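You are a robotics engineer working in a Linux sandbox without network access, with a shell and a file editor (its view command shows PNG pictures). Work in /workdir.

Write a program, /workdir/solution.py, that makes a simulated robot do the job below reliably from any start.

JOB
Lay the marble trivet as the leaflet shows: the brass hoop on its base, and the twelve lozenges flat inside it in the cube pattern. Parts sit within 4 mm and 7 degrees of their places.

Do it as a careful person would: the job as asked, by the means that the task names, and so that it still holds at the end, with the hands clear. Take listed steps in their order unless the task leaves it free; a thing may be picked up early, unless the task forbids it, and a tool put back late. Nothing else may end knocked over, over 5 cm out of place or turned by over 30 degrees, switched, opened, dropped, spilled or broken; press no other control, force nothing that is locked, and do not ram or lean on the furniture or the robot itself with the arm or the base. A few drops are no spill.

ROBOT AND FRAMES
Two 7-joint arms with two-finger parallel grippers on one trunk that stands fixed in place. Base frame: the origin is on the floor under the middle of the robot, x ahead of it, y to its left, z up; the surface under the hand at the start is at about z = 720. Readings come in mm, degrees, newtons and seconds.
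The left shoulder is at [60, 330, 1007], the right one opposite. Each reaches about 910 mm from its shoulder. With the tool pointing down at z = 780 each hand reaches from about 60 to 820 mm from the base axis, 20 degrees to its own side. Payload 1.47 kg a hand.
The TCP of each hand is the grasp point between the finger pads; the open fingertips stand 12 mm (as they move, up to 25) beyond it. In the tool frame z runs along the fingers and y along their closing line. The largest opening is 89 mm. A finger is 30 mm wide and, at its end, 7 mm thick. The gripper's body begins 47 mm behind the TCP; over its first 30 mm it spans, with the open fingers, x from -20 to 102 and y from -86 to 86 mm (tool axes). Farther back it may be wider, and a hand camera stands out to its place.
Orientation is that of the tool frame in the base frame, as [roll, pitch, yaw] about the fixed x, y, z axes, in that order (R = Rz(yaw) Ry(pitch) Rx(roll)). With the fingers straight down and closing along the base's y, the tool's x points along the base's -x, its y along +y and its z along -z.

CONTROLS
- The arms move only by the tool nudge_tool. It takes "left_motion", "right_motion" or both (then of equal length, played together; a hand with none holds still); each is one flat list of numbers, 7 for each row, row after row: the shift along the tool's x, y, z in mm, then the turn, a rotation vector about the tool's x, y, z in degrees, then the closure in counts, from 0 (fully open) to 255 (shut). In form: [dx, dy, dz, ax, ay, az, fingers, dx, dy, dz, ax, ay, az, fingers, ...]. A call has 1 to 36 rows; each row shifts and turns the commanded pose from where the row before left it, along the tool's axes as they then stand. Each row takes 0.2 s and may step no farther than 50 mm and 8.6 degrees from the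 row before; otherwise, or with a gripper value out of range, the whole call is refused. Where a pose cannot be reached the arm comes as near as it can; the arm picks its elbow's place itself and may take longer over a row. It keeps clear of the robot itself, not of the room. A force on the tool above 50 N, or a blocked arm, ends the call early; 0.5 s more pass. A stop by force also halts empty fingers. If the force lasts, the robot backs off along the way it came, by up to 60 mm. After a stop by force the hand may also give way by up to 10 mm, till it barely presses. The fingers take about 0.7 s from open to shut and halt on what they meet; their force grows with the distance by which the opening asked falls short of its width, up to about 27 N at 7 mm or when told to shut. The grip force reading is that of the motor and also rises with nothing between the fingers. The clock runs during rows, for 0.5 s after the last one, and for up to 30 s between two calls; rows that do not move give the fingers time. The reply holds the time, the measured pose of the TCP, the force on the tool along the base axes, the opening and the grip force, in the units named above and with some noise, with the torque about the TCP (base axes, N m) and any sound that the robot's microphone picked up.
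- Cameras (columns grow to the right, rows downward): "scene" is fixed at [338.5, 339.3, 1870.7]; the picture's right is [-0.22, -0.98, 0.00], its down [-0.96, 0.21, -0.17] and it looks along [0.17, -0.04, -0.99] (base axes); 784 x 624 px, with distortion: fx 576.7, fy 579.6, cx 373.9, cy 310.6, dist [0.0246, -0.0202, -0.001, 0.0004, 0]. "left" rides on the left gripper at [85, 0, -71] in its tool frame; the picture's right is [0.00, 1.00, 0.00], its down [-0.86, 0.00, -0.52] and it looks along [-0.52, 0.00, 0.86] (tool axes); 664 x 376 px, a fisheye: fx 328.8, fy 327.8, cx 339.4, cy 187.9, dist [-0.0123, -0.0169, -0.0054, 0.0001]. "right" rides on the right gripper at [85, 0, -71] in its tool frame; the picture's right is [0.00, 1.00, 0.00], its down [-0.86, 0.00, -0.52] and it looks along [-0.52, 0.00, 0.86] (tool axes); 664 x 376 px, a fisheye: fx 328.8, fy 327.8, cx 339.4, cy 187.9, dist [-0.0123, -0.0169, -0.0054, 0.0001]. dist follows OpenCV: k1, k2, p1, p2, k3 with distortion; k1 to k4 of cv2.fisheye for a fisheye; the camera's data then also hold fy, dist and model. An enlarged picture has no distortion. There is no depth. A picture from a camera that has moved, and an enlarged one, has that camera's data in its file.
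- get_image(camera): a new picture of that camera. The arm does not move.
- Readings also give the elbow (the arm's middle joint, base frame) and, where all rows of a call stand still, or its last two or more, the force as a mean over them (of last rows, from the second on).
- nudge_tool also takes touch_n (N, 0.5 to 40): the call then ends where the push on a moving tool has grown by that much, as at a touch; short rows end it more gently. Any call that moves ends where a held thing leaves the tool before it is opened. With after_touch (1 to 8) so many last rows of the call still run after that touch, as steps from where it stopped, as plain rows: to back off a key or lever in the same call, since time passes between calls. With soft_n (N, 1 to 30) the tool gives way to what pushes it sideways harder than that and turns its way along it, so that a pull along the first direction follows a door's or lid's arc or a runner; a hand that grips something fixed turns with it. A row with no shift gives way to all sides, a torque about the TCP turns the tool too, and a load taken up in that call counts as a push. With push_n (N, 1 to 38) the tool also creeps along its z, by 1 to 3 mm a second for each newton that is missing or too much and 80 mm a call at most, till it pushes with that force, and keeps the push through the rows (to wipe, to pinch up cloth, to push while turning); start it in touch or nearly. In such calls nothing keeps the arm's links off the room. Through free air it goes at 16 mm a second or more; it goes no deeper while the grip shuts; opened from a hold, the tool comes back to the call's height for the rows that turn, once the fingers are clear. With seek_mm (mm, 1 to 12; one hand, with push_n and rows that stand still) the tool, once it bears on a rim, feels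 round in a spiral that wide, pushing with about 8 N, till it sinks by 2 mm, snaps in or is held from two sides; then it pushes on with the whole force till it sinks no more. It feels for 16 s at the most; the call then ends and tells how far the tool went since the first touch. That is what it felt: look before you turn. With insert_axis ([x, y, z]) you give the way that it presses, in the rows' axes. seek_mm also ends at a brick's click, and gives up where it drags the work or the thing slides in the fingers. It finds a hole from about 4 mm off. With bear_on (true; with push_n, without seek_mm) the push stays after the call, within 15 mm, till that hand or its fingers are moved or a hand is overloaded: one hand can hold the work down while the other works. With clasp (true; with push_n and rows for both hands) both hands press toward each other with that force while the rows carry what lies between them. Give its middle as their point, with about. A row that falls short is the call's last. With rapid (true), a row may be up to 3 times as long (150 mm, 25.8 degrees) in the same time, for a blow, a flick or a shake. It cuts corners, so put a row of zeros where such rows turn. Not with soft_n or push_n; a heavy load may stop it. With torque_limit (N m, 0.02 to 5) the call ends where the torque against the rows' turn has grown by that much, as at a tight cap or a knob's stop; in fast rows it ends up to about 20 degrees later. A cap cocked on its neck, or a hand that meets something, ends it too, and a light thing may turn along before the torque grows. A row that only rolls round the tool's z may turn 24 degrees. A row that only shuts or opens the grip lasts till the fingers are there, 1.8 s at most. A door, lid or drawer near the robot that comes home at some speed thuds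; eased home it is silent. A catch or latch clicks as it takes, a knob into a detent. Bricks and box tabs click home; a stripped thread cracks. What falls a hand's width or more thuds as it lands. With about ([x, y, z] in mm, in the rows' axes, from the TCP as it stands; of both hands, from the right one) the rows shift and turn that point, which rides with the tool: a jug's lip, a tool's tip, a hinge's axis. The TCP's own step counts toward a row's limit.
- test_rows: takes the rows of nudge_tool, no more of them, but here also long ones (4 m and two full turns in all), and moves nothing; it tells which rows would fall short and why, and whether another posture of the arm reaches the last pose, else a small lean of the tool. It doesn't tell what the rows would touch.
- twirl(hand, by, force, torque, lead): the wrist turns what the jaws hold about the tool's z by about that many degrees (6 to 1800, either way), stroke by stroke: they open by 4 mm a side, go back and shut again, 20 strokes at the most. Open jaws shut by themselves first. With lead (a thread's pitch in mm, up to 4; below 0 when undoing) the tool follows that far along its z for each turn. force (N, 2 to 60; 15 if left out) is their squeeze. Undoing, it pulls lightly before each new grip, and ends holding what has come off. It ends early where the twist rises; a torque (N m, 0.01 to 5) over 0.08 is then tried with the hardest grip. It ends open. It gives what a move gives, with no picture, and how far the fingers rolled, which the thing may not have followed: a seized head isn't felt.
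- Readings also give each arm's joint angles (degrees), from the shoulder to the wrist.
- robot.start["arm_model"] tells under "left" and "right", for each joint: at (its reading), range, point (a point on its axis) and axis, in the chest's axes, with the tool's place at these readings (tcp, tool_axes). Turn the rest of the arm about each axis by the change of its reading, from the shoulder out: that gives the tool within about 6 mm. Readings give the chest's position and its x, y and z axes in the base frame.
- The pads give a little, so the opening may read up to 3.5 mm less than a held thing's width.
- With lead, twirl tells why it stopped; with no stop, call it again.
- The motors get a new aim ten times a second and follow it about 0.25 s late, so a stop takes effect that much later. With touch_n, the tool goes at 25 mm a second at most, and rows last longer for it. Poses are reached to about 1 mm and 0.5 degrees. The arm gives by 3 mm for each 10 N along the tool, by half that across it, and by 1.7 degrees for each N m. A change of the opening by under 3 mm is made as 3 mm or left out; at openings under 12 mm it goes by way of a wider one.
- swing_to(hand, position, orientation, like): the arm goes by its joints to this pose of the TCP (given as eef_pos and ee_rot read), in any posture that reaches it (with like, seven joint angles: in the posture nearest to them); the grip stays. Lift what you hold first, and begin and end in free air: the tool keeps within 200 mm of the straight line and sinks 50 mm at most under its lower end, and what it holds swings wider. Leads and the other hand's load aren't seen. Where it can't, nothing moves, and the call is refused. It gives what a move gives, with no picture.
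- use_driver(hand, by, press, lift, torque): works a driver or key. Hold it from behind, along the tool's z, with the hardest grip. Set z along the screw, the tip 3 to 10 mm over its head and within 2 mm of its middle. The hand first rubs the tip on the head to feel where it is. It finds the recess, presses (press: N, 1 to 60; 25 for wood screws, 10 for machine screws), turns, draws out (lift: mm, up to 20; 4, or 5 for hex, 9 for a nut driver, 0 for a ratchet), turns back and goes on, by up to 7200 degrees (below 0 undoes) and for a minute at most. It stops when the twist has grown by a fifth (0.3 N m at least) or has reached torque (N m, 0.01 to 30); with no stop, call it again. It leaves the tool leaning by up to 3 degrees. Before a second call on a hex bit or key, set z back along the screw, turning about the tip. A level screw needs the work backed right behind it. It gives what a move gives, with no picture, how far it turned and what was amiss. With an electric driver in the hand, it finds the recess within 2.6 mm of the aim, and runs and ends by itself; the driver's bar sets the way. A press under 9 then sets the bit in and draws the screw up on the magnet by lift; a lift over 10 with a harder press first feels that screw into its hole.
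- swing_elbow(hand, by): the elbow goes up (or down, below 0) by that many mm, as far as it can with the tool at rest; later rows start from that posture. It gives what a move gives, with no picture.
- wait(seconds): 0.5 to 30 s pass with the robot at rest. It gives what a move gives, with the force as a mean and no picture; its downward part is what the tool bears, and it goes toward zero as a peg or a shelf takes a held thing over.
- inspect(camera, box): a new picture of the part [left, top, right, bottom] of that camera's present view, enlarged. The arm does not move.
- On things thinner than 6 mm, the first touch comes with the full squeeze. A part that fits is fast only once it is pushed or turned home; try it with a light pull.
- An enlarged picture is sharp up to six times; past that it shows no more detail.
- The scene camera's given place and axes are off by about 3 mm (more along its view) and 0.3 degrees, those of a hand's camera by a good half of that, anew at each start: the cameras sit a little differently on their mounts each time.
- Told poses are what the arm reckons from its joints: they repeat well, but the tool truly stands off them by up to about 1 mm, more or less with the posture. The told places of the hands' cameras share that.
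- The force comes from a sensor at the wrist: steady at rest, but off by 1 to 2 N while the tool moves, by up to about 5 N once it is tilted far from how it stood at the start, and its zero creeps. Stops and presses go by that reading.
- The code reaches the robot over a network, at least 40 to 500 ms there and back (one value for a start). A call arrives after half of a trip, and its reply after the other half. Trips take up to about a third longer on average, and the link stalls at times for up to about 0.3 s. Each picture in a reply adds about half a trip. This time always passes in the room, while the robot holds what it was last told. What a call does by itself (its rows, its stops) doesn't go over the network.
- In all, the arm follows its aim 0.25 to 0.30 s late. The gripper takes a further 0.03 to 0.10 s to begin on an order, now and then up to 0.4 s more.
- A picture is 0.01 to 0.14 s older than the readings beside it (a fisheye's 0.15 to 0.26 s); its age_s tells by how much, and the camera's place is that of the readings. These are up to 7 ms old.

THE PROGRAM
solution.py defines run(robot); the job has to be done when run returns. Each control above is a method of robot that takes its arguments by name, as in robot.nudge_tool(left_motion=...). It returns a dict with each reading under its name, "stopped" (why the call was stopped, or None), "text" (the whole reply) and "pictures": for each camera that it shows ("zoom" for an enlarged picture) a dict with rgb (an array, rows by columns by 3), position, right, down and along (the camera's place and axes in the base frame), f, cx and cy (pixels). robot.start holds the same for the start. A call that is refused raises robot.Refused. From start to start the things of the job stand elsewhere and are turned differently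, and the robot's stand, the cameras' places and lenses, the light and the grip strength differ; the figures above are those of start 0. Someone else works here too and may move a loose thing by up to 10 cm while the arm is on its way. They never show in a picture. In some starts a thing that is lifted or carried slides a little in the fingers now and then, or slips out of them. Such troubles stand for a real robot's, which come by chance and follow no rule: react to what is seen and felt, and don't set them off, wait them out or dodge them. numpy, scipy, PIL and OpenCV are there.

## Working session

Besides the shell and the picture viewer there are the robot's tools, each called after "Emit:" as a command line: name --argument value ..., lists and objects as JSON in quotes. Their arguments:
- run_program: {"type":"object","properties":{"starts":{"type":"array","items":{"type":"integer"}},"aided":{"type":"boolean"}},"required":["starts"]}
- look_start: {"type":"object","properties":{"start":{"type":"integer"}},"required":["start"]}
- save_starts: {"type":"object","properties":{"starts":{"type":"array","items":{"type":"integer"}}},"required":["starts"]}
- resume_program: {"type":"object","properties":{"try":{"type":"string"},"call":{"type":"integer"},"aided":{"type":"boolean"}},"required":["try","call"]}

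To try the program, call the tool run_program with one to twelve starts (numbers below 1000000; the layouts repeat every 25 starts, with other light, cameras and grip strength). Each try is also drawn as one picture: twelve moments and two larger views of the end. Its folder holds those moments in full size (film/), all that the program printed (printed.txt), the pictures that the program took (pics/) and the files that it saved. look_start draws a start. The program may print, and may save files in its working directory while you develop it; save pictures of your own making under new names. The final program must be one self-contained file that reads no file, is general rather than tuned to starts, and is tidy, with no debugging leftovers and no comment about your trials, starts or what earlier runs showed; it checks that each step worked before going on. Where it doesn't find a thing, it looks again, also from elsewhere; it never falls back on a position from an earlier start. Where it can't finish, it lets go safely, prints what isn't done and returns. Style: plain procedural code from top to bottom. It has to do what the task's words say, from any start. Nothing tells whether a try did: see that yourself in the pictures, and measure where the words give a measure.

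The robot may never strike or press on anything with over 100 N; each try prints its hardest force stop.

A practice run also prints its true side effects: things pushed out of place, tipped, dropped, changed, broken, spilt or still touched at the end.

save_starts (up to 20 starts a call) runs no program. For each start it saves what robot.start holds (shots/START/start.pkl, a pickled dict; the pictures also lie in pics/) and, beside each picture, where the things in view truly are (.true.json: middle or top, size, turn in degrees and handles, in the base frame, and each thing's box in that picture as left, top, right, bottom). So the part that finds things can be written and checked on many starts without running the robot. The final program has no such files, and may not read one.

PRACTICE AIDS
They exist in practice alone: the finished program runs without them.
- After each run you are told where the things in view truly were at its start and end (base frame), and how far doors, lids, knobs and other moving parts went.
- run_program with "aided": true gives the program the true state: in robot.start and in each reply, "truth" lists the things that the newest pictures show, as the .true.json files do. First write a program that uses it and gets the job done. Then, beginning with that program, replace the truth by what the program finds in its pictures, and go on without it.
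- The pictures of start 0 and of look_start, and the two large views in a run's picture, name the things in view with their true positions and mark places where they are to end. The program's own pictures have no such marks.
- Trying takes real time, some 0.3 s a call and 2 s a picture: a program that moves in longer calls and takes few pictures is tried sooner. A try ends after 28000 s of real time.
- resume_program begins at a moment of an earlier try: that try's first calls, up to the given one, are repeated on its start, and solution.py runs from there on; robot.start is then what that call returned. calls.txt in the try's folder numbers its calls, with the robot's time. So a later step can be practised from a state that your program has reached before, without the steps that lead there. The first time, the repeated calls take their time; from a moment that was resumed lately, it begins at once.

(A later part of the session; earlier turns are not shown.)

```bash
cd /workdir; ls; cat dev/build.sh; wc -l src/*; cat src/a_head.py src/b_arm.py
```

```text
__pycache__
dev
pics
runs
shots
solution.py
src
src_v1
start0
#!/bin/sh
cd /workdir
cat src/a_head.py src/b_arm.py src/c_see.py src/d_map.py src/e_job.py > solution.py
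[ "$1" = final ] || cat dev/log.py >> solution.py
[ -n "$2" ] && { echo "$2" >> solution.py; cat dev/inject.py >> solution.py; }
python3 -m py_compile solution.py && python3 -m pyflakes solution.py 2>/dev/null
exit 0
  128 src/a_head.py
  222 src/b_arm.py
  206 src/c_see.py
  155 src/d_map.py
  598 src/e_job.py
 1309 total
"""Lay the marble trivet: the hoop on the base, then the white, green and black lozenges.

The left arm does the work. Its camera maps the table, measures each part before it is
taken, measures it again in the fingers together with the trivet, and checks it once laid.
Poses are 4 x 4 matrices in the base frame (mm); a part's origin is the middle of its foot.
"""
import cv2
import numpy as np
from scipy.ndimage import gaussian_filter, grey_closing
from scipy.optimize import least_squares
from scipy.spatial.transform import Rotation

# The parts. Widths are taken from the middle to a side.
TILE_HALF, TILE_HIGH, TILE_BEVEL = 16.98, 10.0, 0.5
HOOP_INNER, HOOP_OUTER, HOOP_HIGH = 69.63, 72.63, 13.0
BASE_STEP, BASE_OUTER, BASE_LEDGE, BASE_HIGH = 69.0, 74.4, 7.0, 12.0
LEAFLET_HALF, LEAFLET_LEAN = 212.0, 30.0
TILE_WIDE = 2 * TILE_HALF
FLOOR = BASE_HIGH - BASE_LEDGE      # the base's top over the seated hoop's foot

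# The leaflet's steps in order: colour, place (to the right, away from the reader), long axis.
ROW = 20 * np.sqrt(3)
CELLS = [("white", -60, 0, 90), ("white", 60, 0, 90),
         ("white", 0, ROW, 90), ("white", 0, -ROW, 90),
         ("green", -30, 1.5 * ROW, 30), ("green", 30, -1.5 * ROW, 30),
         ("green", 30, 0.5 * ROW, 30), ("green", -30, -0.5 * ROW, 30),
         ("black", -30, 0.5 * ROW, 150), ("black", 30, -0.5 * ROW, 150),
         ("black", 30, 1.5 * ROW, 150), ("black", -30, -1.5 * ROW, 150)]

# The hand.
FULL_GAP = 88.8
TILE_GRIP, HOOP_GRIP = 4.3, 6.8     # how far the fingertips reach down the part's side
CRUISE = 64.0                       # the TCP's height over the table between two places

state = {}


class Setback(Exception):
    """A step did not work out; the caller looks again and retries."""


# ---------------------------------------------------------------- geometry

def frame(x, y, z, yaw=0.0):
    pose = np.eye(4)
    pose[:3, :3] = Rotation.from_euler("z", yaw, degrees=True).as_matrix()
    pose[:3, 3] = x, y, z
    return pose


def moved(pose, shift=(0, 0, 0), turn=(0, 0, 0)):
    """The pose shifted along, and turned on the spot about, the base axes."""
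    out = pose.copy()
    out[:3, :3] = Rotation.from_rotvec(turn, degrees=True).as_matrix() @ pose[:3, :3]
    out[:3, 3] += shift
    return out


def raised(pose, by):
    return moved(pose, (0, 0, by))


def at_height(pose, z):
    return raised(pose, z - pose[2, 3])


def apply(pose, points):
    return np.asarray(points, float) @ pose[:3, :3].T + pose[:3, 3]


def seen_from(origin, pose):
    return np.linalg.inv(origin) @ pose


def yaw_of(pose):
    return np.degrees(np.arctan2(pose[1, 0], pose[0, 0]))


def tilt_of(pose):
    return np.degrees(np.arccos(min(1.0, abs(pose[2, 2]))))


def turn_between(a, b):
    return Rotation.from_matrix(b[:3, :3] @ a[:3, :3].T).as_rotvec(degrees=True)


def apart(a, b):
    """Distance between two poses, seen from above."""
    return np.linalg.norm(a[:2, 3] - b[:2, 3])


def wrap(angle, period=360):
    return (angle + period / 2) % period - period / 2


def heading(angle):
    return np.array([np.cos(np.radians(angle)), np.sin(np.radians(angle)), 0.0])


def rhombus(half):
    return half * np.array([[2, 0], [0, 2 / np.sqrt(3)], [-2, 0], [0, -2 / np.sqrt(3)]])


def hexagon(half):
    return half * 2 / np.sqrt(3) * np.array([heading(60 * k)[:2] for k in range(6)])


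def rectangle(x0, x1, y0, y1):
    return np.array([[x0, y0], [x1, y0], [x1, y1], [x0, y1]], float)


def outline(pose, polygon, z=0.0):
    return apply(pose, np.c_[polygon, np.full(len(polygon), z)])


def side_normals(polygon):
    sides = np.roll(polygon, -1, axis=0) - polygon
    return sides[:, ::-1] * [1, -1] / np.linalg.norm(sides, axis=1, keepdims=True)


def gap_between(a, b):
    """Gap between two convex outlines seen from above; negative where they overlap."""
    a, b = a[:, :2], b[:, :2]
    axes = np.vstack([side_normals(a), side_normals(b)]).T
    a, b = a @ axes, b @ axes
    return np.maximum(a.min(0) - b.max(0), b.min(0) - a.max(0)).max()


# ---------------------------------------------------------------- the arm

def tool_pose(point, azimuth, tilt=0.0):
    """Fingers down, the camera's side toward the azimuth, the fingers tilted toward it."""
    pose = frame(*point, azimuth)
    pose[:3, :3] = pose[:3, :3] @ Rotation.from_euler("XY", [180, tilt], degrees=True).as_matrix()
    return pose


def finger_length(gap):
    """How far the fingertips stand beyond the TCP; they swing on an arc."""
    return np.sqrt(57.0 ** 2 - (gap / 2 - 8) ** 2) - 32.0


def call(control, **arguments):
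    try:
        reply = getattr(state["robot"], control)(**arguments)
    except state["robot"].Refused as refusal:
        raise Setback(f"{control} was refused: {refusal}")
    state["reading"] = {**state["reading"], **reply}
    return reply


def measured(hand="left"):
    pose = frame(*state["reading"][hand + "_eef_pos"])
    pose[:3, :3] = Rotation.from_euler("xyz", state["reading"][hand + "_ee_rot"],
                                       degrees=True).as_matrix()
    return pose


def finger_gap():
    return state["reading"]["left_finger_gap"]


def forward_kinematics(joints):
    """The tool's pose and a point on each joint axis."""
    model = state["robot"].start["arm_model"]["left"]
    axes = np.array(model["axis"]) / np.linalg.norm(model["axis"], axis=1, keepdims=True)
    turns = Rotation.from_rotvec(axes * (np.asarray(joints) - model["at"])[:, None], degrees=True)
    chain, points = frame(*state["robot"].start["chest position"]), []
    for turn, point in zip(turns.as_matrix(), np.array(model["point"])):
        points.append(apply(chain, point))
        link = np.eye(4)
        link[:3, :3], link[:3, 3] = turn, point - turn @ point
        chain = chain @ link
    tool = np.eye(4)
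    tool[:3, :3], tool[:3, 3] = np.transpose(model["tool_axes"]), model["tcp"]
    return chain @ tool, np.array(points)


def bearing(pose):
    """Direction from the left shoulder to the pose."""
    x, y = pose[:2, 3] - state["shoulder"][:2]
    return np.degrees(np.arctan2(y, x))


def distance_out(pose):
    return np.linalg.norm(pose[:2, 3] - state["shoulder"][:2])


def wrist_turn(pose):
    """The camera side's azimuth from the bearing, cut open where the last joint can't pass."""
    return wrap(yaw_of(pose) - bearing(pose) - 30) + 30


def elbow_error(points, pose):
    """Degrees by which the elbow is off its wanted lean to the right, away from the room's side."""
    along = points[5] - points[0]
    right = np.cross(along, [0, 0, 1])
    up = np.cross(right, along) / np.linalg.norm(along)
    elbow = points[3] - points[0]
    wanted = np.clip(38 + 0.6 * bearing(pose), 12, 60)
    return np.degrees(np.arctan2(elbow @ right, elbow @ up)) - wanted


def posture(pose):
    """Joint angles for the pose, always of one family and clear of the limits; None if none."""
    low, high = np.array(state["robot"].start["arm_model"]["left"]["range"]).T + [[8], [-8]]
    low[[1, 3, 4]], high[2] = (5, 38, -60), 40

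    def error(joints):
        tool, points = forward_kinematics(joints)
        return np.r_[tool[:3, 3] - pose[:3, 3], 5 * turn_between(pose, tool),
                     0.02 * elbow_error(points, pose)]

    guess = [45 - bearing(pose), 50, -50, 90, 40, 60, wrist_turn(pose) - 30]
    found = least_squares(error, np.clip(guess, low + 1, high - 1), bounds=(low, high), max_nfev=40)
    return found.x if np.linalg.norm(found.fun[:6]) < 0.5 else None


def swing(pose):
    """Go by the joints to the wanted posture. Only for free air and poses near the present one."""
    joints = posture(pose)
    if joints is None:
        raise Setback("a pose is out of reach")
    angles = Rotation.from_matrix(pose[:3, :3]).as_euler("xyz", degrees=True)
    reply = call("swing_to", hand="left", position=pose[:3, 3].tolist(),
                 orientation=angles.tolist(), like=joints.tolist())
    state["aim"] = measured() if reply["stopped"] else pose
    if reply["stopped"]:
        raise Setback(reply["stopped"])


def row_between(a, b, gap):
    step = seen_from(a, b)
    counts = round(255 * (1 - gap / FULL_GAP))
    turn = Rotation.from_matrix(step[:3, :3]).as_rotvec(degrees=True)
    return [*step[:3, 3].tolist(), *turn.tolist(), counts]


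def straight_path(start, goal, step, turn_step):
    """Poses along the straight line, turning the way round that the wrist allows."""
    spin = wrist_turn(goal) + bearing(goal) - wrist_turn(start) - bearing(start)
    lean = turn_between(moved(start, turn=(0, 0, spin)), goal)
    lean = Rotation.from_euler("z", -spin, degrees=True).apply(lean)
    shift = goal[:3, 3] - start[:3, 3]
    turn = np.hypot(spin, np.linalg.norm(lean))
    count = int(max(np.linalg.norm(shift) / step, turn / turn_step, np.linalg.norm(lean) / 16)) + 1
    return [moved(moved(start, shift * k, lean * k), turn=(0, 0, spin * k))
            for k in np.arange(1, count + 1) / count]


def glide(goal, step=40.0, touch=None):
    """Move the left tool straight to the goal. True if a touch ended the move early."""
    path = straight_path(state["aim"], goal, step, 7.5)
    options = {"touch_n": touch} if touch else {}
    for first in range(0, len(path), 36):
        poses = [state["aim"]] + path[first:first + 36]
        rows = sum((row_between(a, b, state["gap"]) for a, b in zip(poses, poses[1:])), [])
        stopped = call("nudge_tool", left_motion=rows, **options)["stopped"]
        state["aim"] = poses[-1]
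        if stopped and touch and "as was asked" in stopped:
            line = poses[-1][:3, 3] - poses[0][:3, 3]
            done = line @ (measured()[:3, 3] - poses[0][:3, 3]) / (line @ line)
            state["aim"] = moved(goal, poses[0][:3, 3] + done * line - goal[:3, 3])
            return True
        if stopped:
            state["aim"] = measured()
            raise Setback(stopped)
    return False


def set_fingers(gap):
    state["gap"] = gap
    call("nudge_tool", left_motion=row_between(state["aim"], state["aim"], gap) * 3)


def feel_down(depth, step=0.6):
    """Lower the tool slowly by the depth at most. True if it touches, twice at the same height."""
    goal, touched_at = raised(state["aim"], -depth), np.inf
    while glide(goal, step, touch=2):
        if measured()[2, 3] > touched_at - 0.5 or state["aim"][2, 3] < goal[2, 3] + 0.5:
            return True
        touched_at = measured()[2, 3]
    return False


def settle(goal, tolerance):
    """Bring the tool's measured pose to the goal; the arm ignores the smallest orders, so it hops."""
    for attempt in range(8):
        shift, turn = goal[:3, 3] - measured()[:3, 3], turn_between(measured(), goal)
        if np.linalg.norm(shift * [1, 1, 0.5]) + 0.3 * np.linalg.norm(turn) < tolerance:
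            return
        aim = moved(state["aim"], shift, turn)
        if np.linalg.norm(shift) < 2:
            glide(raised(aim, 2))
        glide(aim, 5)


def leaflet_clearance(pose, gap):
    """Least distance of the hand from the leaflet and the space behind it."""
    if state["leaflet"] is None:
        return np.inf
    corners = np.vstack([outline(pose, rectangle(back, front, -side, side), z)
                         for back, front, side, z in [(-15, 15, gap / 2 + 8, 25),
                                                      (-20, 20, gap / 2 + 32, -15),
                                                      (-22, 22, gap / 4 + 64, -47),
                                                      (-22, 105, 30, -47),
                                                      (-80, 105, 40, -85)]])
    x, y, z = apply(np.linalg.inv(state["leaflet"]), corners).T
    lean = np.radians(LEAFLET_LEAN)
    return np.maximum(z * np.sin(lean) - x * np.cos(lean), abs(y) - LEAFLET_HALF).min()


def inboard(pose, radius):
    """The pose drawn back to where the hand can turn freely, sweeping that radius."""
    x, y = pose[:2, 3] - state["shoulder"][:2]
    back = x - np.sqrt(max(650 ** 2 - y ** 2, 300 ** 2))
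    if state["leaflet"] is not None:
        back = max(back, radius + apply(np.linalg.inv(state["leaflet"]), pose[:3, 3])[0])
    return moved(pose, (-max(back, 0), 0, 0))


def travel(goal, radius=100.0):
    """Up, across in short swings that keep the elbow's lean, and down to the goal."""
    height = max(state["table"] + CRUISE, goal[2, 3])
    if state["aim"][2, 3] < height - 1:
        glide(at_height(state["aim"], height), 20)
    over = at_height(goal, height)
    for waypoint in (inboard(state["aim"], radius), inboard(over, radius), over):
        if np.abs(waypoint - state["aim"]).max() > 0.001:
            for pose in straight_path(state["aim"], waypoint, 130, 100):
                swing(pose)
    if height > goal[2, 3] + 0.5:
        glide(goal, 20)


def get_ready():
    """Park the right arm beside the table and bring the left one into its working posture."""
    shoulder = state["shoulder"] * [1, -1, 1]
    start = measured("right")
    x, y = start[:2, 3] - shoulder[:2]
    spin = min(0.0, -12 - np.degrees(np.arctan2(y, x)))
    poses = [frame(*shoulder, spin * k) @ seen_from(frame(*shoulder), start)
             for k in np.linspace(0, 1, 16)]
    call("nudge_tool", right_motion=sum((row_between(a, b, FULL_GAP)
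                                         for a, b in zip(poses, poses[1:])), []))
    ready = tool_pose(state["shoulder"] + [450, -170, -20], 140)
    glide(ready)
    swing(ready)
```

```bash
cd /workdir; cat src/c_see.py src/d_map.py
```

```text
# ---------------------------------------------------------------- shapes
# A shape is its edges (short pieces, a start and an end each) and the convex solids that hide them.

def edge_ring(polygon, z, piece):
    pieces = []
    for a, b in zip(polygon, np.roll(polygon, -1, axis=0)):
        length = np.linalg.norm(b - a)
        points = a + np.outer(np.linspace(1.5, length - 1.5, int(length / piece) + 1), b - a) / length
        points = np.c_[points, np.full(len(points), z)]
        pieces += zip(points, points[1:])
    return pieces


def prism(polygon, low, high, bevel=0.0):
    """A convex solid as the planes that bound it; they are negative inside."""
    normals = side_normals(polygon)
    offsets, none = (normals * polygon).sum(1), np.zeros(len(polygon))
    return np.vstack([np.c_[normals, none, -offsets], [0, 0, -1, low], [0, 0, 1, -high],
                      np.c_[normals, none + 1, bevel - offsets - high] / np.sqrt(2)])


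def make_shape(rings, piece, solids):
    return {"edges": np.array(sum((edge_ring(*ring, piece) for ring in rings), [])), "solids": solids}


def placed(shape, pose):
    return {"edges": apply(pose, shape["edges"]),
            "solids": [solid @ np.linalg.inv(pose) for solid in shape["solids"]]}


def joined(shapes):
    return {"edges": np.vstack([shape["edges"] for shape in shapes]),
            "solids": sum((shape["solids"] for shape in shapes), [])}


TILE_RIM = [(rhombus(TILE_HALF - TILE_BEVEL), TILE_HIGH), (rhombus(TILE_HALF), TILE_HIGH - TILE_BEVEL)]
TILE_TOP = make_shape(TILE_RIM, 6, [prism(rhombus(TILE_HALF), 0, TILE_HIGH, TILE_BEVEL)])
TILE = make_shape(TILE_RIM + [(rhombus(TILE_HALF), 0)], 6, TILE_TOP["solids"])
WALLS = [np.array([hexagon(HOOP_INNER)[k - 1], hexagon(HOOP_OUTER)[k - 1],
                   hexagon(HOOP_OUTER)[k], hexagon(HOOP_INNER)[k]]) for k in range(6)]
HOOP = make_shape([(hexagon(HOOP_INNER + 0.1), HOOP_HIGH - 0.2), (hexagon(HOOP_INNER), 0),
                   (hexagon(HOOP_OUTER - 0.1), HOOP_HIGH - 0.2), (hexagon(HOOP_OUTER), 0)],
                  9, [prism(wall, 0, HOOP_HIGH, 0.3) for wall in WALLS])
BASE = make_shape([(hexagon(BASE_STEP - 1.1), BASE_HIGH), (hexagon(BASE_STEP), BASE_HIGH - 1.5),
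                   (hexagon(BASE_STEP), BASE_LEDGE), (hexagon(BASE_OUTER), BASE_LEDGE - 0.3),
                   (hexagon(BASE_OUTER), 2)],
                  9, [prism(hexagon(BASE_STEP), 0, BASE_HIGH, 1.3),
                      prism(hexagon(BASE_OUTER), 0, BASE_LEDGE - 0.3)])


def finger_solids(tool, gap):
    tip, solids = finger_length(gap), []
    for side in (1, -1):
        solids.append(np.array([[1, 0, 0, -17], [-1, 0, 0, -17], [0, 0, 1, -tip - 2],
                                [0, -side, 0, gap / 2 + 0.6],
                                [0, 0.9 * side, 0.45, -0.9 * (gap / 2 + 11) - 0.45 * tip]]))
    return [solid @ np.linalg.inv(tool) for solid in solids]


def hidden(eye, points, solids):
    """Which of the points the solids hide from the eye."""
    covered = np.zeros(len(points), bool)
    for solid in solids:
        near = solid[:, :3] @ eye + solid[:, 3] + 0.1
        far = points @ solid[:, :3].T + solid[:, 3] + 0.1
        crossing = near / np.where(near == far, 1e-9, near - far)
        enter = np.where(far <= near, crossing, 0).max(1)
        leave = np.where(far > near, crossing, 1).min(1)
        covered |= np.maximum(enter, 0) < np.minimum(leave, 1)
    return covered


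# ---------------------------------------------------------------- pictures

def camera_pose(picture):
    pose = frame(*picture["position"])
    pose[:3, :3] = np.transpose([picture["right"], picture["down"], picture["along"]])
    return pose


def project(picture, points):
    x, y, z = np.moveaxis(apply(np.linalg.inv(picture["pose"]), points), -1, 0)
    if picture.get("model") == "fisheye":
        radius = np.hypot(x, y) + 1e-9
        angle = np.minimum(np.arctan2(radius, z), 1.3)
        scale = angle * np.polyval([*picture["dist"][::-1], 1], angle ** 2) / radius
    else:
        scale = 1 / np.maximum(z, 1e-3)
    return np.stack([picture["cx"] + picture["f"] * x * scale,
                     picture["cy"] + picture.get("fy", picture["f"]) * y * scale], -1)


def in_frame(picture, pixels):
    return ((pixels > 3) & (pixels < np.array(picture["rgb"].shape[1::-1]) - 4)).all(-1)


def prepared(picture, tool, gap):
    """The picture with its corrected place, the fingers' solids, and its tones: light, red, green."""
    red, green, blue = cv2.split(np.log(cv2.GaussianBlur(np.float32(picture["rgb"]), (0, 0), 0.6) + 25))
    return dict(picture, pose=moved(camera_pose(picture), tool[:3, :3] @ state["camera error"]),
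                fingers=finger_solids(tool, gap),
                tones=cv2.merge([(red + green + blue) / 3, red - blue,
                                 1.5 * green - 0.75 * (red + blue)]))


def take_picture(points=None):
    """A picture from the left hand; with points, enlarged round them."""
    call("wait", seconds=0.5)
    if points is None:
        picture = call("get_image", camera="left")["pictures"]["left"]
    else:
        wide = state["robot"].start["pictures"]["left"]
        pixels = project(dict(wide, pose=measured() @ state["camera mount"]), points)
        size = np.array(wide["rgb"].shape[1::-1])
        low, high = np.clip(pixels.min(0) - 10, 0, size - 60), np.clip(pixels.max(0) + 10, 60, size)
        box = [int(value) for value in (*low, *np.maximum(high, low + 60))]
        picture = call("inspect", camera="left", box=box)["pictures"]["zoom"]
    return prepared(picture, measured(), finger_gap())


def sample(picture, pixels):
    """The tones at an array of pixels."""
    flat = np.float32(pixels).reshape(len(pixels), -1, 2)
    tones = cv2.remap(picture["tones"], flat, None, cv2.INTER_LINEAR, borderMode=cv2.BORDER_REPLICATE)
    return tones.reshape(*pixels.shape[:-1], 3)


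def edge_evidence(picture, shape, pose, reach, others):
    """For each piece of edge in sight: how it moves with the pose, and the tone steps across it."""
    shape = placed(shape, pose)
    ends = shape["edges"]
    covered = hidden(picture["pose"][:3, 3], ends.reshape(-1, 3),
                     shape["solids"] + picture["fingers"] + others).reshape(-1, 2)
    ends = ends[(in_frame(picture, project(picture, ends)) & ~covered).all(1)]
    if len(ends) < 8:
        return None
    pixels, middles = project(picture, ends), ends.mean(1)
    across = (pixels[:, 1] - pixels[:, 0])[:, ::-1] * [1, -1]
    across /= np.linalg.norm(across, axis=1, keepdims=True)
    shifts = project(picture, middles[:, None] + np.eye(3)) - project(picture, middles)[:, None]
    shifts = (shifts * across[:, None]).sum(2)
    motion = np.c_[shifts, np.radians(np.cross(middles - pose[:3, 3], shifts))]
    scale = np.linalg.norm(shifts, axis=1).mean()
    span = np.ceil(reach * scale) + 3
    offsets = np.arange(-span, span + 0.1, 0.5)
    along = np.linspace(pixels[:, 0], pixels[:, 1], 16, axis=1)
    profile = sample(picture, along[:, :, None] + across[:, None, None] * offsets[:, None]).mean(1)
    steps = np.linalg.norm(profile[:, 4:] - profile[:, :-4], axis=2)
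    before, step, after = steps[:, :-2], steps[:, 1:-1], steps[:, 2:]
    places = offsets[3:-3] + 0.25 * (before - after) / np.minimum(before + after - 2 * step, -1e-9)
    step = np.where((step > before) & (step >= after), step, 0)
    best = np.argsort(-step, axis=1)[:, :8]
    places, step = np.take_along_axis(places, best, 1), np.take_along_axis(step, best, 1)
    return motion, places, step ** 2 / (step ** 2 + (0.03 + 0.12 * step[:, :1]) ** 2), span, scale


def best_change(evidence, blur, width, spread, so_far):
    """The change of pose that lays most edges on tone steps: a wide search, then least squares."""
    motion, places, strength, span = evidence
    random, pieces = np.random.default_rng(0), np.arange(len(motion))
    offsets = np.arange(-span, span, 0.25)
    merit = (strength[:, None] * np.exp(-0.5 * ((offsets[:, None] - places[:, None]) / blur) ** 2)).max(2)
    tries = np.vstack([np.zeros(6), random.normal(size=(3000, 6)) * width])
    for _ in range(7):
        columns = np.clip(np.rint((tries @ motion.T + span) * 4).astype(int), 0, len(offsets) - 1)
        score = merit[pieces, columns].sum(1) - 0.25 * (((tries + so_far) / spread) ** 2).sum(1)
        best = tries[np.argsort(-score)[:60]]
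        a, b, c = best[random.integers(60, size=(3, 1200))]
        tries = np.vstack([best, a + 0.5 * (b - c)])
    change = best[0]
    for _ in range(6):
        misses = places - (motion @ change)[:, None]
        match = strength * np.exp(-0.5 * (misses / blur) ** 2)
        misses, match = misses[pieces, match.argmax(1)], match.max(1)
        weighted = motion.T * match / (0.5 * blur) ** 2
        change = change + np.linalg.solve(weighted @ motion + np.diag(spread ** -2),
                                          weighted @ misses - (change + so_far) / spread ** 2)
    return change, match.mean()


def leeway(slide, turn, lift=0.01, tilt=0.01):
    """How far a pose may be off: along x, y and z, and about them."""
    return np.array([slide, slide, lift, tilt, tilt, turn], float)


def fit(picture, shape, pose, spread, others=(), yaw=0.0):
    """Fit the shape's edges to the picture, from a pose off by about the spread (axes turned by yaw).

    Others are solids in the way. Returns the pose and the share of the edges in sight that were met.
    """
    axes = np.kron(np.eye(2), frame(0, 0, 0, yaw)[:3, :3])
    size = np.linalg.norm(shape["edges"][..., :2], axis=2).mean()
    width, so_far, share = spread, np.zeros(6), 0.0
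    for stage in range(3):
        reach = 2 * max(width[:3].max(), np.radians(width[3:].max()) * size) + 1
        evidence = edge_evidence(picture, shape, pose, reach, list(others))
        if evidence is None:
            return pose, 0.0
        motion, places, strength, span, scale = evidence
        blur = max(0.8, 0.12 * scale, span / 9 * (stage < 2))
        change, share = best_change((motion @ axes, places, strength, span), blur, width, spread, so_far)
        pose, so_far = moved(pose, *np.split(axes @ change, 2)), so_far + change
        width = np.minimum(spread, np.maximum(0.4 * width, 0.5))
    return pose, share


# ---------------------------------------------------------------- mapping the table

GRID = np.stack(np.meshgrid(np.arange(150, 1020, 2.0), np.arange(-320, 960, 2.0), indexing="ij"), -1)


def table_map(pictures, z):
    """The pictures blended into one view from above of the plane at z; the bare top's tones are 0."""
    points = np.dstack([GRID, np.full(GRID.shape[:2], z)])
    total, weights = 0, 1e-6
    for picture in pictures:
        eye, pixels = picture["pose"][:3, 3], project(picture, points)
        covered = hidden(eye, points.reshape(-1, 3), picture["fingers"]).reshape(GRID.shape[:2])
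        covered = cv2.dilate(np.uint8(covered), np.ones((7, 7))) > 0
        steepness = (eye[2] - z) / np.linalg.norm(points - eye, axis=2)
        weight = (in_frame(picture, pixels) & ~covered) * steepness ** 8
        tones = sample(picture, pixels)
        total = total + (tones - np.median(tones[weight > 0.1], axis=0)) * weight[..., None]
        weights = weights + weight[..., None]
    return np.float32(total / weights)


def stencil(polygon, angle, radius):
    image = np.zeros((2 * radius + 1, 2 * radius + 1), np.uint8)
    corners = outline(frame(0, 0, 0, angle), polygon)[:, 1::-1] / 2 + radius
    return np.float32(cv2.fillConvexPoly(image, np.int32(corners * 16), 1, shift=4))


def find_outlines(tones, figure, window, angles, sign, hole=None):
    """Places where a figure is redder (sign 1) or bluer (-1) than the rest of a window round it.

    Returns (clearness, pose, tones of the figure, tones of the rest), the clearest first.
    """
    red, radius = tones[..., 1], int(np.linalg.norm(window, axis=1).max() / 2) + 2
    best, best_angle, stencils = np.zeros_like(red), np.zeros_like(red), {}
    for angle in angles:
        inner = stencil(figure, angle, radius) - (0 if hole is None else stencil(hole, angle, radius))
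        rest = stencil(window, angle, radius) - inner
        stencils[angle] = inner, rest = inner / inner.sum(), rest / rest.sum()
        a, b = cv2.filter2D(red, -1, inner), cv2.filter2D(red, -1, rest)
        scatter = cv2.filter2D(red * red, -1, inner + rest) - a * a - b * b
        clearness = sign * (a - b) / np.sqrt(np.maximum(scatter, 0) + 0.03 ** 2)
        best_angle[clearness > best] = angle
        best = np.maximum(best, clearness)
    padded, found = cv2.copyMakeBorder(tones, *[radius] * 4, cv2.BORDER_REFLECT_101), []
    for row, column in np.argwhere((best == cv2.dilate(best, np.ones((27, 27)))) & (best > 0.8)):
        angle = int(best_angle[row, column])
        patch = padded[row:row + 2 * radius + 1, column:column + 2 * radius + 1]
        found.append((best[row, column], frame(*GRID[row, column], state["table"], angle),
                      *(np.tensordot(part, patch) for part in stencils[angle])))
    return sorted(found, key=lambda entry: -entry[0])


def colour_of(tones):
    """A lozenge's colour from its tones less those of the table."""
    return "green" if tones[2] > 0.045 else "white" if tones[0] > 0.22 else "black"


def nearest_yaw(pose, yaw, period):
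    """The pose turned about its own upright, by its symmetry, as near as can be to the yaw."""
    return pose @ frame(0, 0, 0, period * round(wrap(yaw - yaw_of(pose)) / period))


def survey():
    """Look the table over, from other places each time, and note the parts that lie on it."""
    x, y, azimuth = [(0, 0, 90), (-50, 60, 115), (40, -50, 70)][state["surveys"] % 3]
    state["surveys"] += 1
    views = [tool_pose((530 + x, along + y * (tilt == 0), state["table"] + 260), azimuth, tilt)
             for along, tilt in [(5, 0), (250, 0), (480, 0), (600, 25)]]
    set_fingers(FULL_GAP)
    pictures = []
    for view in views:
        travel(view)
        pictures.append(take_picture())
    foot = rectangle(0, 14, -LEAFLET_HALF, LEAFLET_HALF)
    window = rectangle(-14, 14, -LEAFLET_HALF - 20, LEAFLET_HALF + 20)
    for clearness, pose, _, _ in find_outlines(table_map(pictures, state["table"]), foot, window,
                                               range(-30, 31, 2), -1)[:1]:
        if clearness > 1.7:
            state["leaflet"] = pose
    tones = table_map(pictures, state["table"] + TILE_HIGH)
    hoops = find_outlines(tones, hexagon(HOOP_OUTER + 2), hexagon(HOOP_OUTER + 14),
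                          range(0, 60, 4), 1, hole=hexagon(HOOP_INNER - 3))
    state["hoop"] = hoops[0][1] if hoops else None
    bases = find_outlines(tones, hexagon(BASE_OUTER), hexagon(BASE_OUTER + 14), range(0, 60, 4), -1)
    for clearness, pose, _, _ in bases[:1]:
        if clearness > 1.4 and (state["base"] is None or apart(pose, state["base"]) > 6):
            state["base"] = pose
    if state["base"] is None or state["leaflet"] is None:
        raise Setback("the base or the leaflet is not in sight")
    state["loose"] = [{"colour": colour_of(figure - rest), "pose": pose}
                      for clearness, pose, figure, rest in find_outlines(
                          tones, rhombus(TILE_HALF), rhombus(TILE_HALF + 10), range(0, 180, 10), -1)
                      if clearness > 1.5 and rest[1] > -0.09 and on_free_table(pose)]
    state["blots"] = [] if state["trivet"] is None else find_blots(tones[..., 1].copy())


def find_blots(red):
    """Small places on the free table that are not wood, nor one of the loose lozenges."""
    for part in state["loose"]:
        corners = (outline(part["pose"], rhombus(TILE_HALF + 5))[:, :2] - GRID[0, 0])[:, ::-1] / 2
        cv2.fillConvexPoly(red, np.int32(corners), 0)
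    red = gaussian_filter(red, 5)
    around = grey_closing(red, 55)
    peaks = (red == cv2.erode(red, np.ones((41, 41)))) & (red < around - 0.07) & (around > -0.04)
    blots = [frame(*point, state["table"]) for point in GRID[peaks]]
    return [blot for blot in blots if on_free_table(blot, 25) and blot[0, 3] > 230 and distance_out(blot) < 880]


def off_leaflet(points, margin):
    x, y, _ = np.moveaxis(apply(np.linalg.inv(state["leaflet"]), points), -1, 0)
    return (x < -margin) | (abs(y) > LEAFLET_HALF + margin)


def on_free_table(pose, margin=10):
    """Whether the place lies off the base and off the leaflet."""
    return apart(pose, state["base"]) > BASE_OUTER + 8 and off_leaflet(pose[:3, 3], margin)


def unknown_outline(picture, middle, radius, known):
    """The lozenge, with its top near the middle, that best fits the edges a known shape leaves unexplained.

    Returns its pose and the share of its outline that was met.
    """
    eye, rim, size = picture["pose"][:3, 3], 35, 2 * radius + 1
    steps = np.arange(-radius - rim, radius + rim + 1.0)
    points = middle + np.stack(np.meshgrid(steps, steps, [0], indexing="ij"), -1)[:, :, 0]
    pixels = project(picture, points)
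    covered = hidden(eye, points.reshape(-1, 3), picture["fingers"]).reshape(points.shape[:2])
    usable = np.uint8(in_frame(picture, pixels) & off_leaflet(points, 5) & ~covered)
    ends = known["edges"][~hidden(eye, known["edges"].mean(1), known["solids"])]
    ends = eye + (ends - eye) * ((middle[2] - eye[2]) / (ends[..., 2:] - eye[2]))
    cv2.polylines(usable, np.int32((ends - points[0, 0])[..., 1::-1] * 16), False, 0, 3, shift=4)
    along_x, along_y = np.gradient(sample(picture, pixels), axis=(0, 1))
    edges = ((along_x + 1j * along_y) ** 2).sum(2)      # squared, so that either side may be the lighter
    edges = gaussian_filter(usable * edges / (abs(edges) + 0.04 ** 2), 1.2)
    best, best_pose = 0.0, frame(*middle)
    for angle in range(0, 180, 4):
        corners, share = outline(frame(rim, rim, 0, angle), rhombus(TILE_HALF))[:, :2], 0
        for a, b, (x, y) in zip(corners, np.roll(corners, -1, axis=0), side_normals(corners)):
            across = (edges * (x - 1j * y) ** 2).real
            side = np.mean([across[row:row + size, column:column + size]
                            for row, column in np.rint(np.linspace(a, b, 15)[1:-1]).astype(int)], axis=0)
            share = share + np.sqrt(np.maximum(side, 0)) / 4
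        row, column = np.unravel_index(share.argmax(), share.shape)
        if share.max() > best:
            best, best_pose = share.max(), frame(*points[rim + row, rim + column], angle)
    return raised(best_pose, -TILE_HIGH), best ** 2


def tones_of(picture, tile):
    """The tones of a lozenge's top."""
    points = outline(tile, np.vstack([rhombus(4), rhombus(8), rhombus(12)]), TILE_HIGH)
    return np.median(sample(picture, project(picture, points))[:, 0], axis=0)
```

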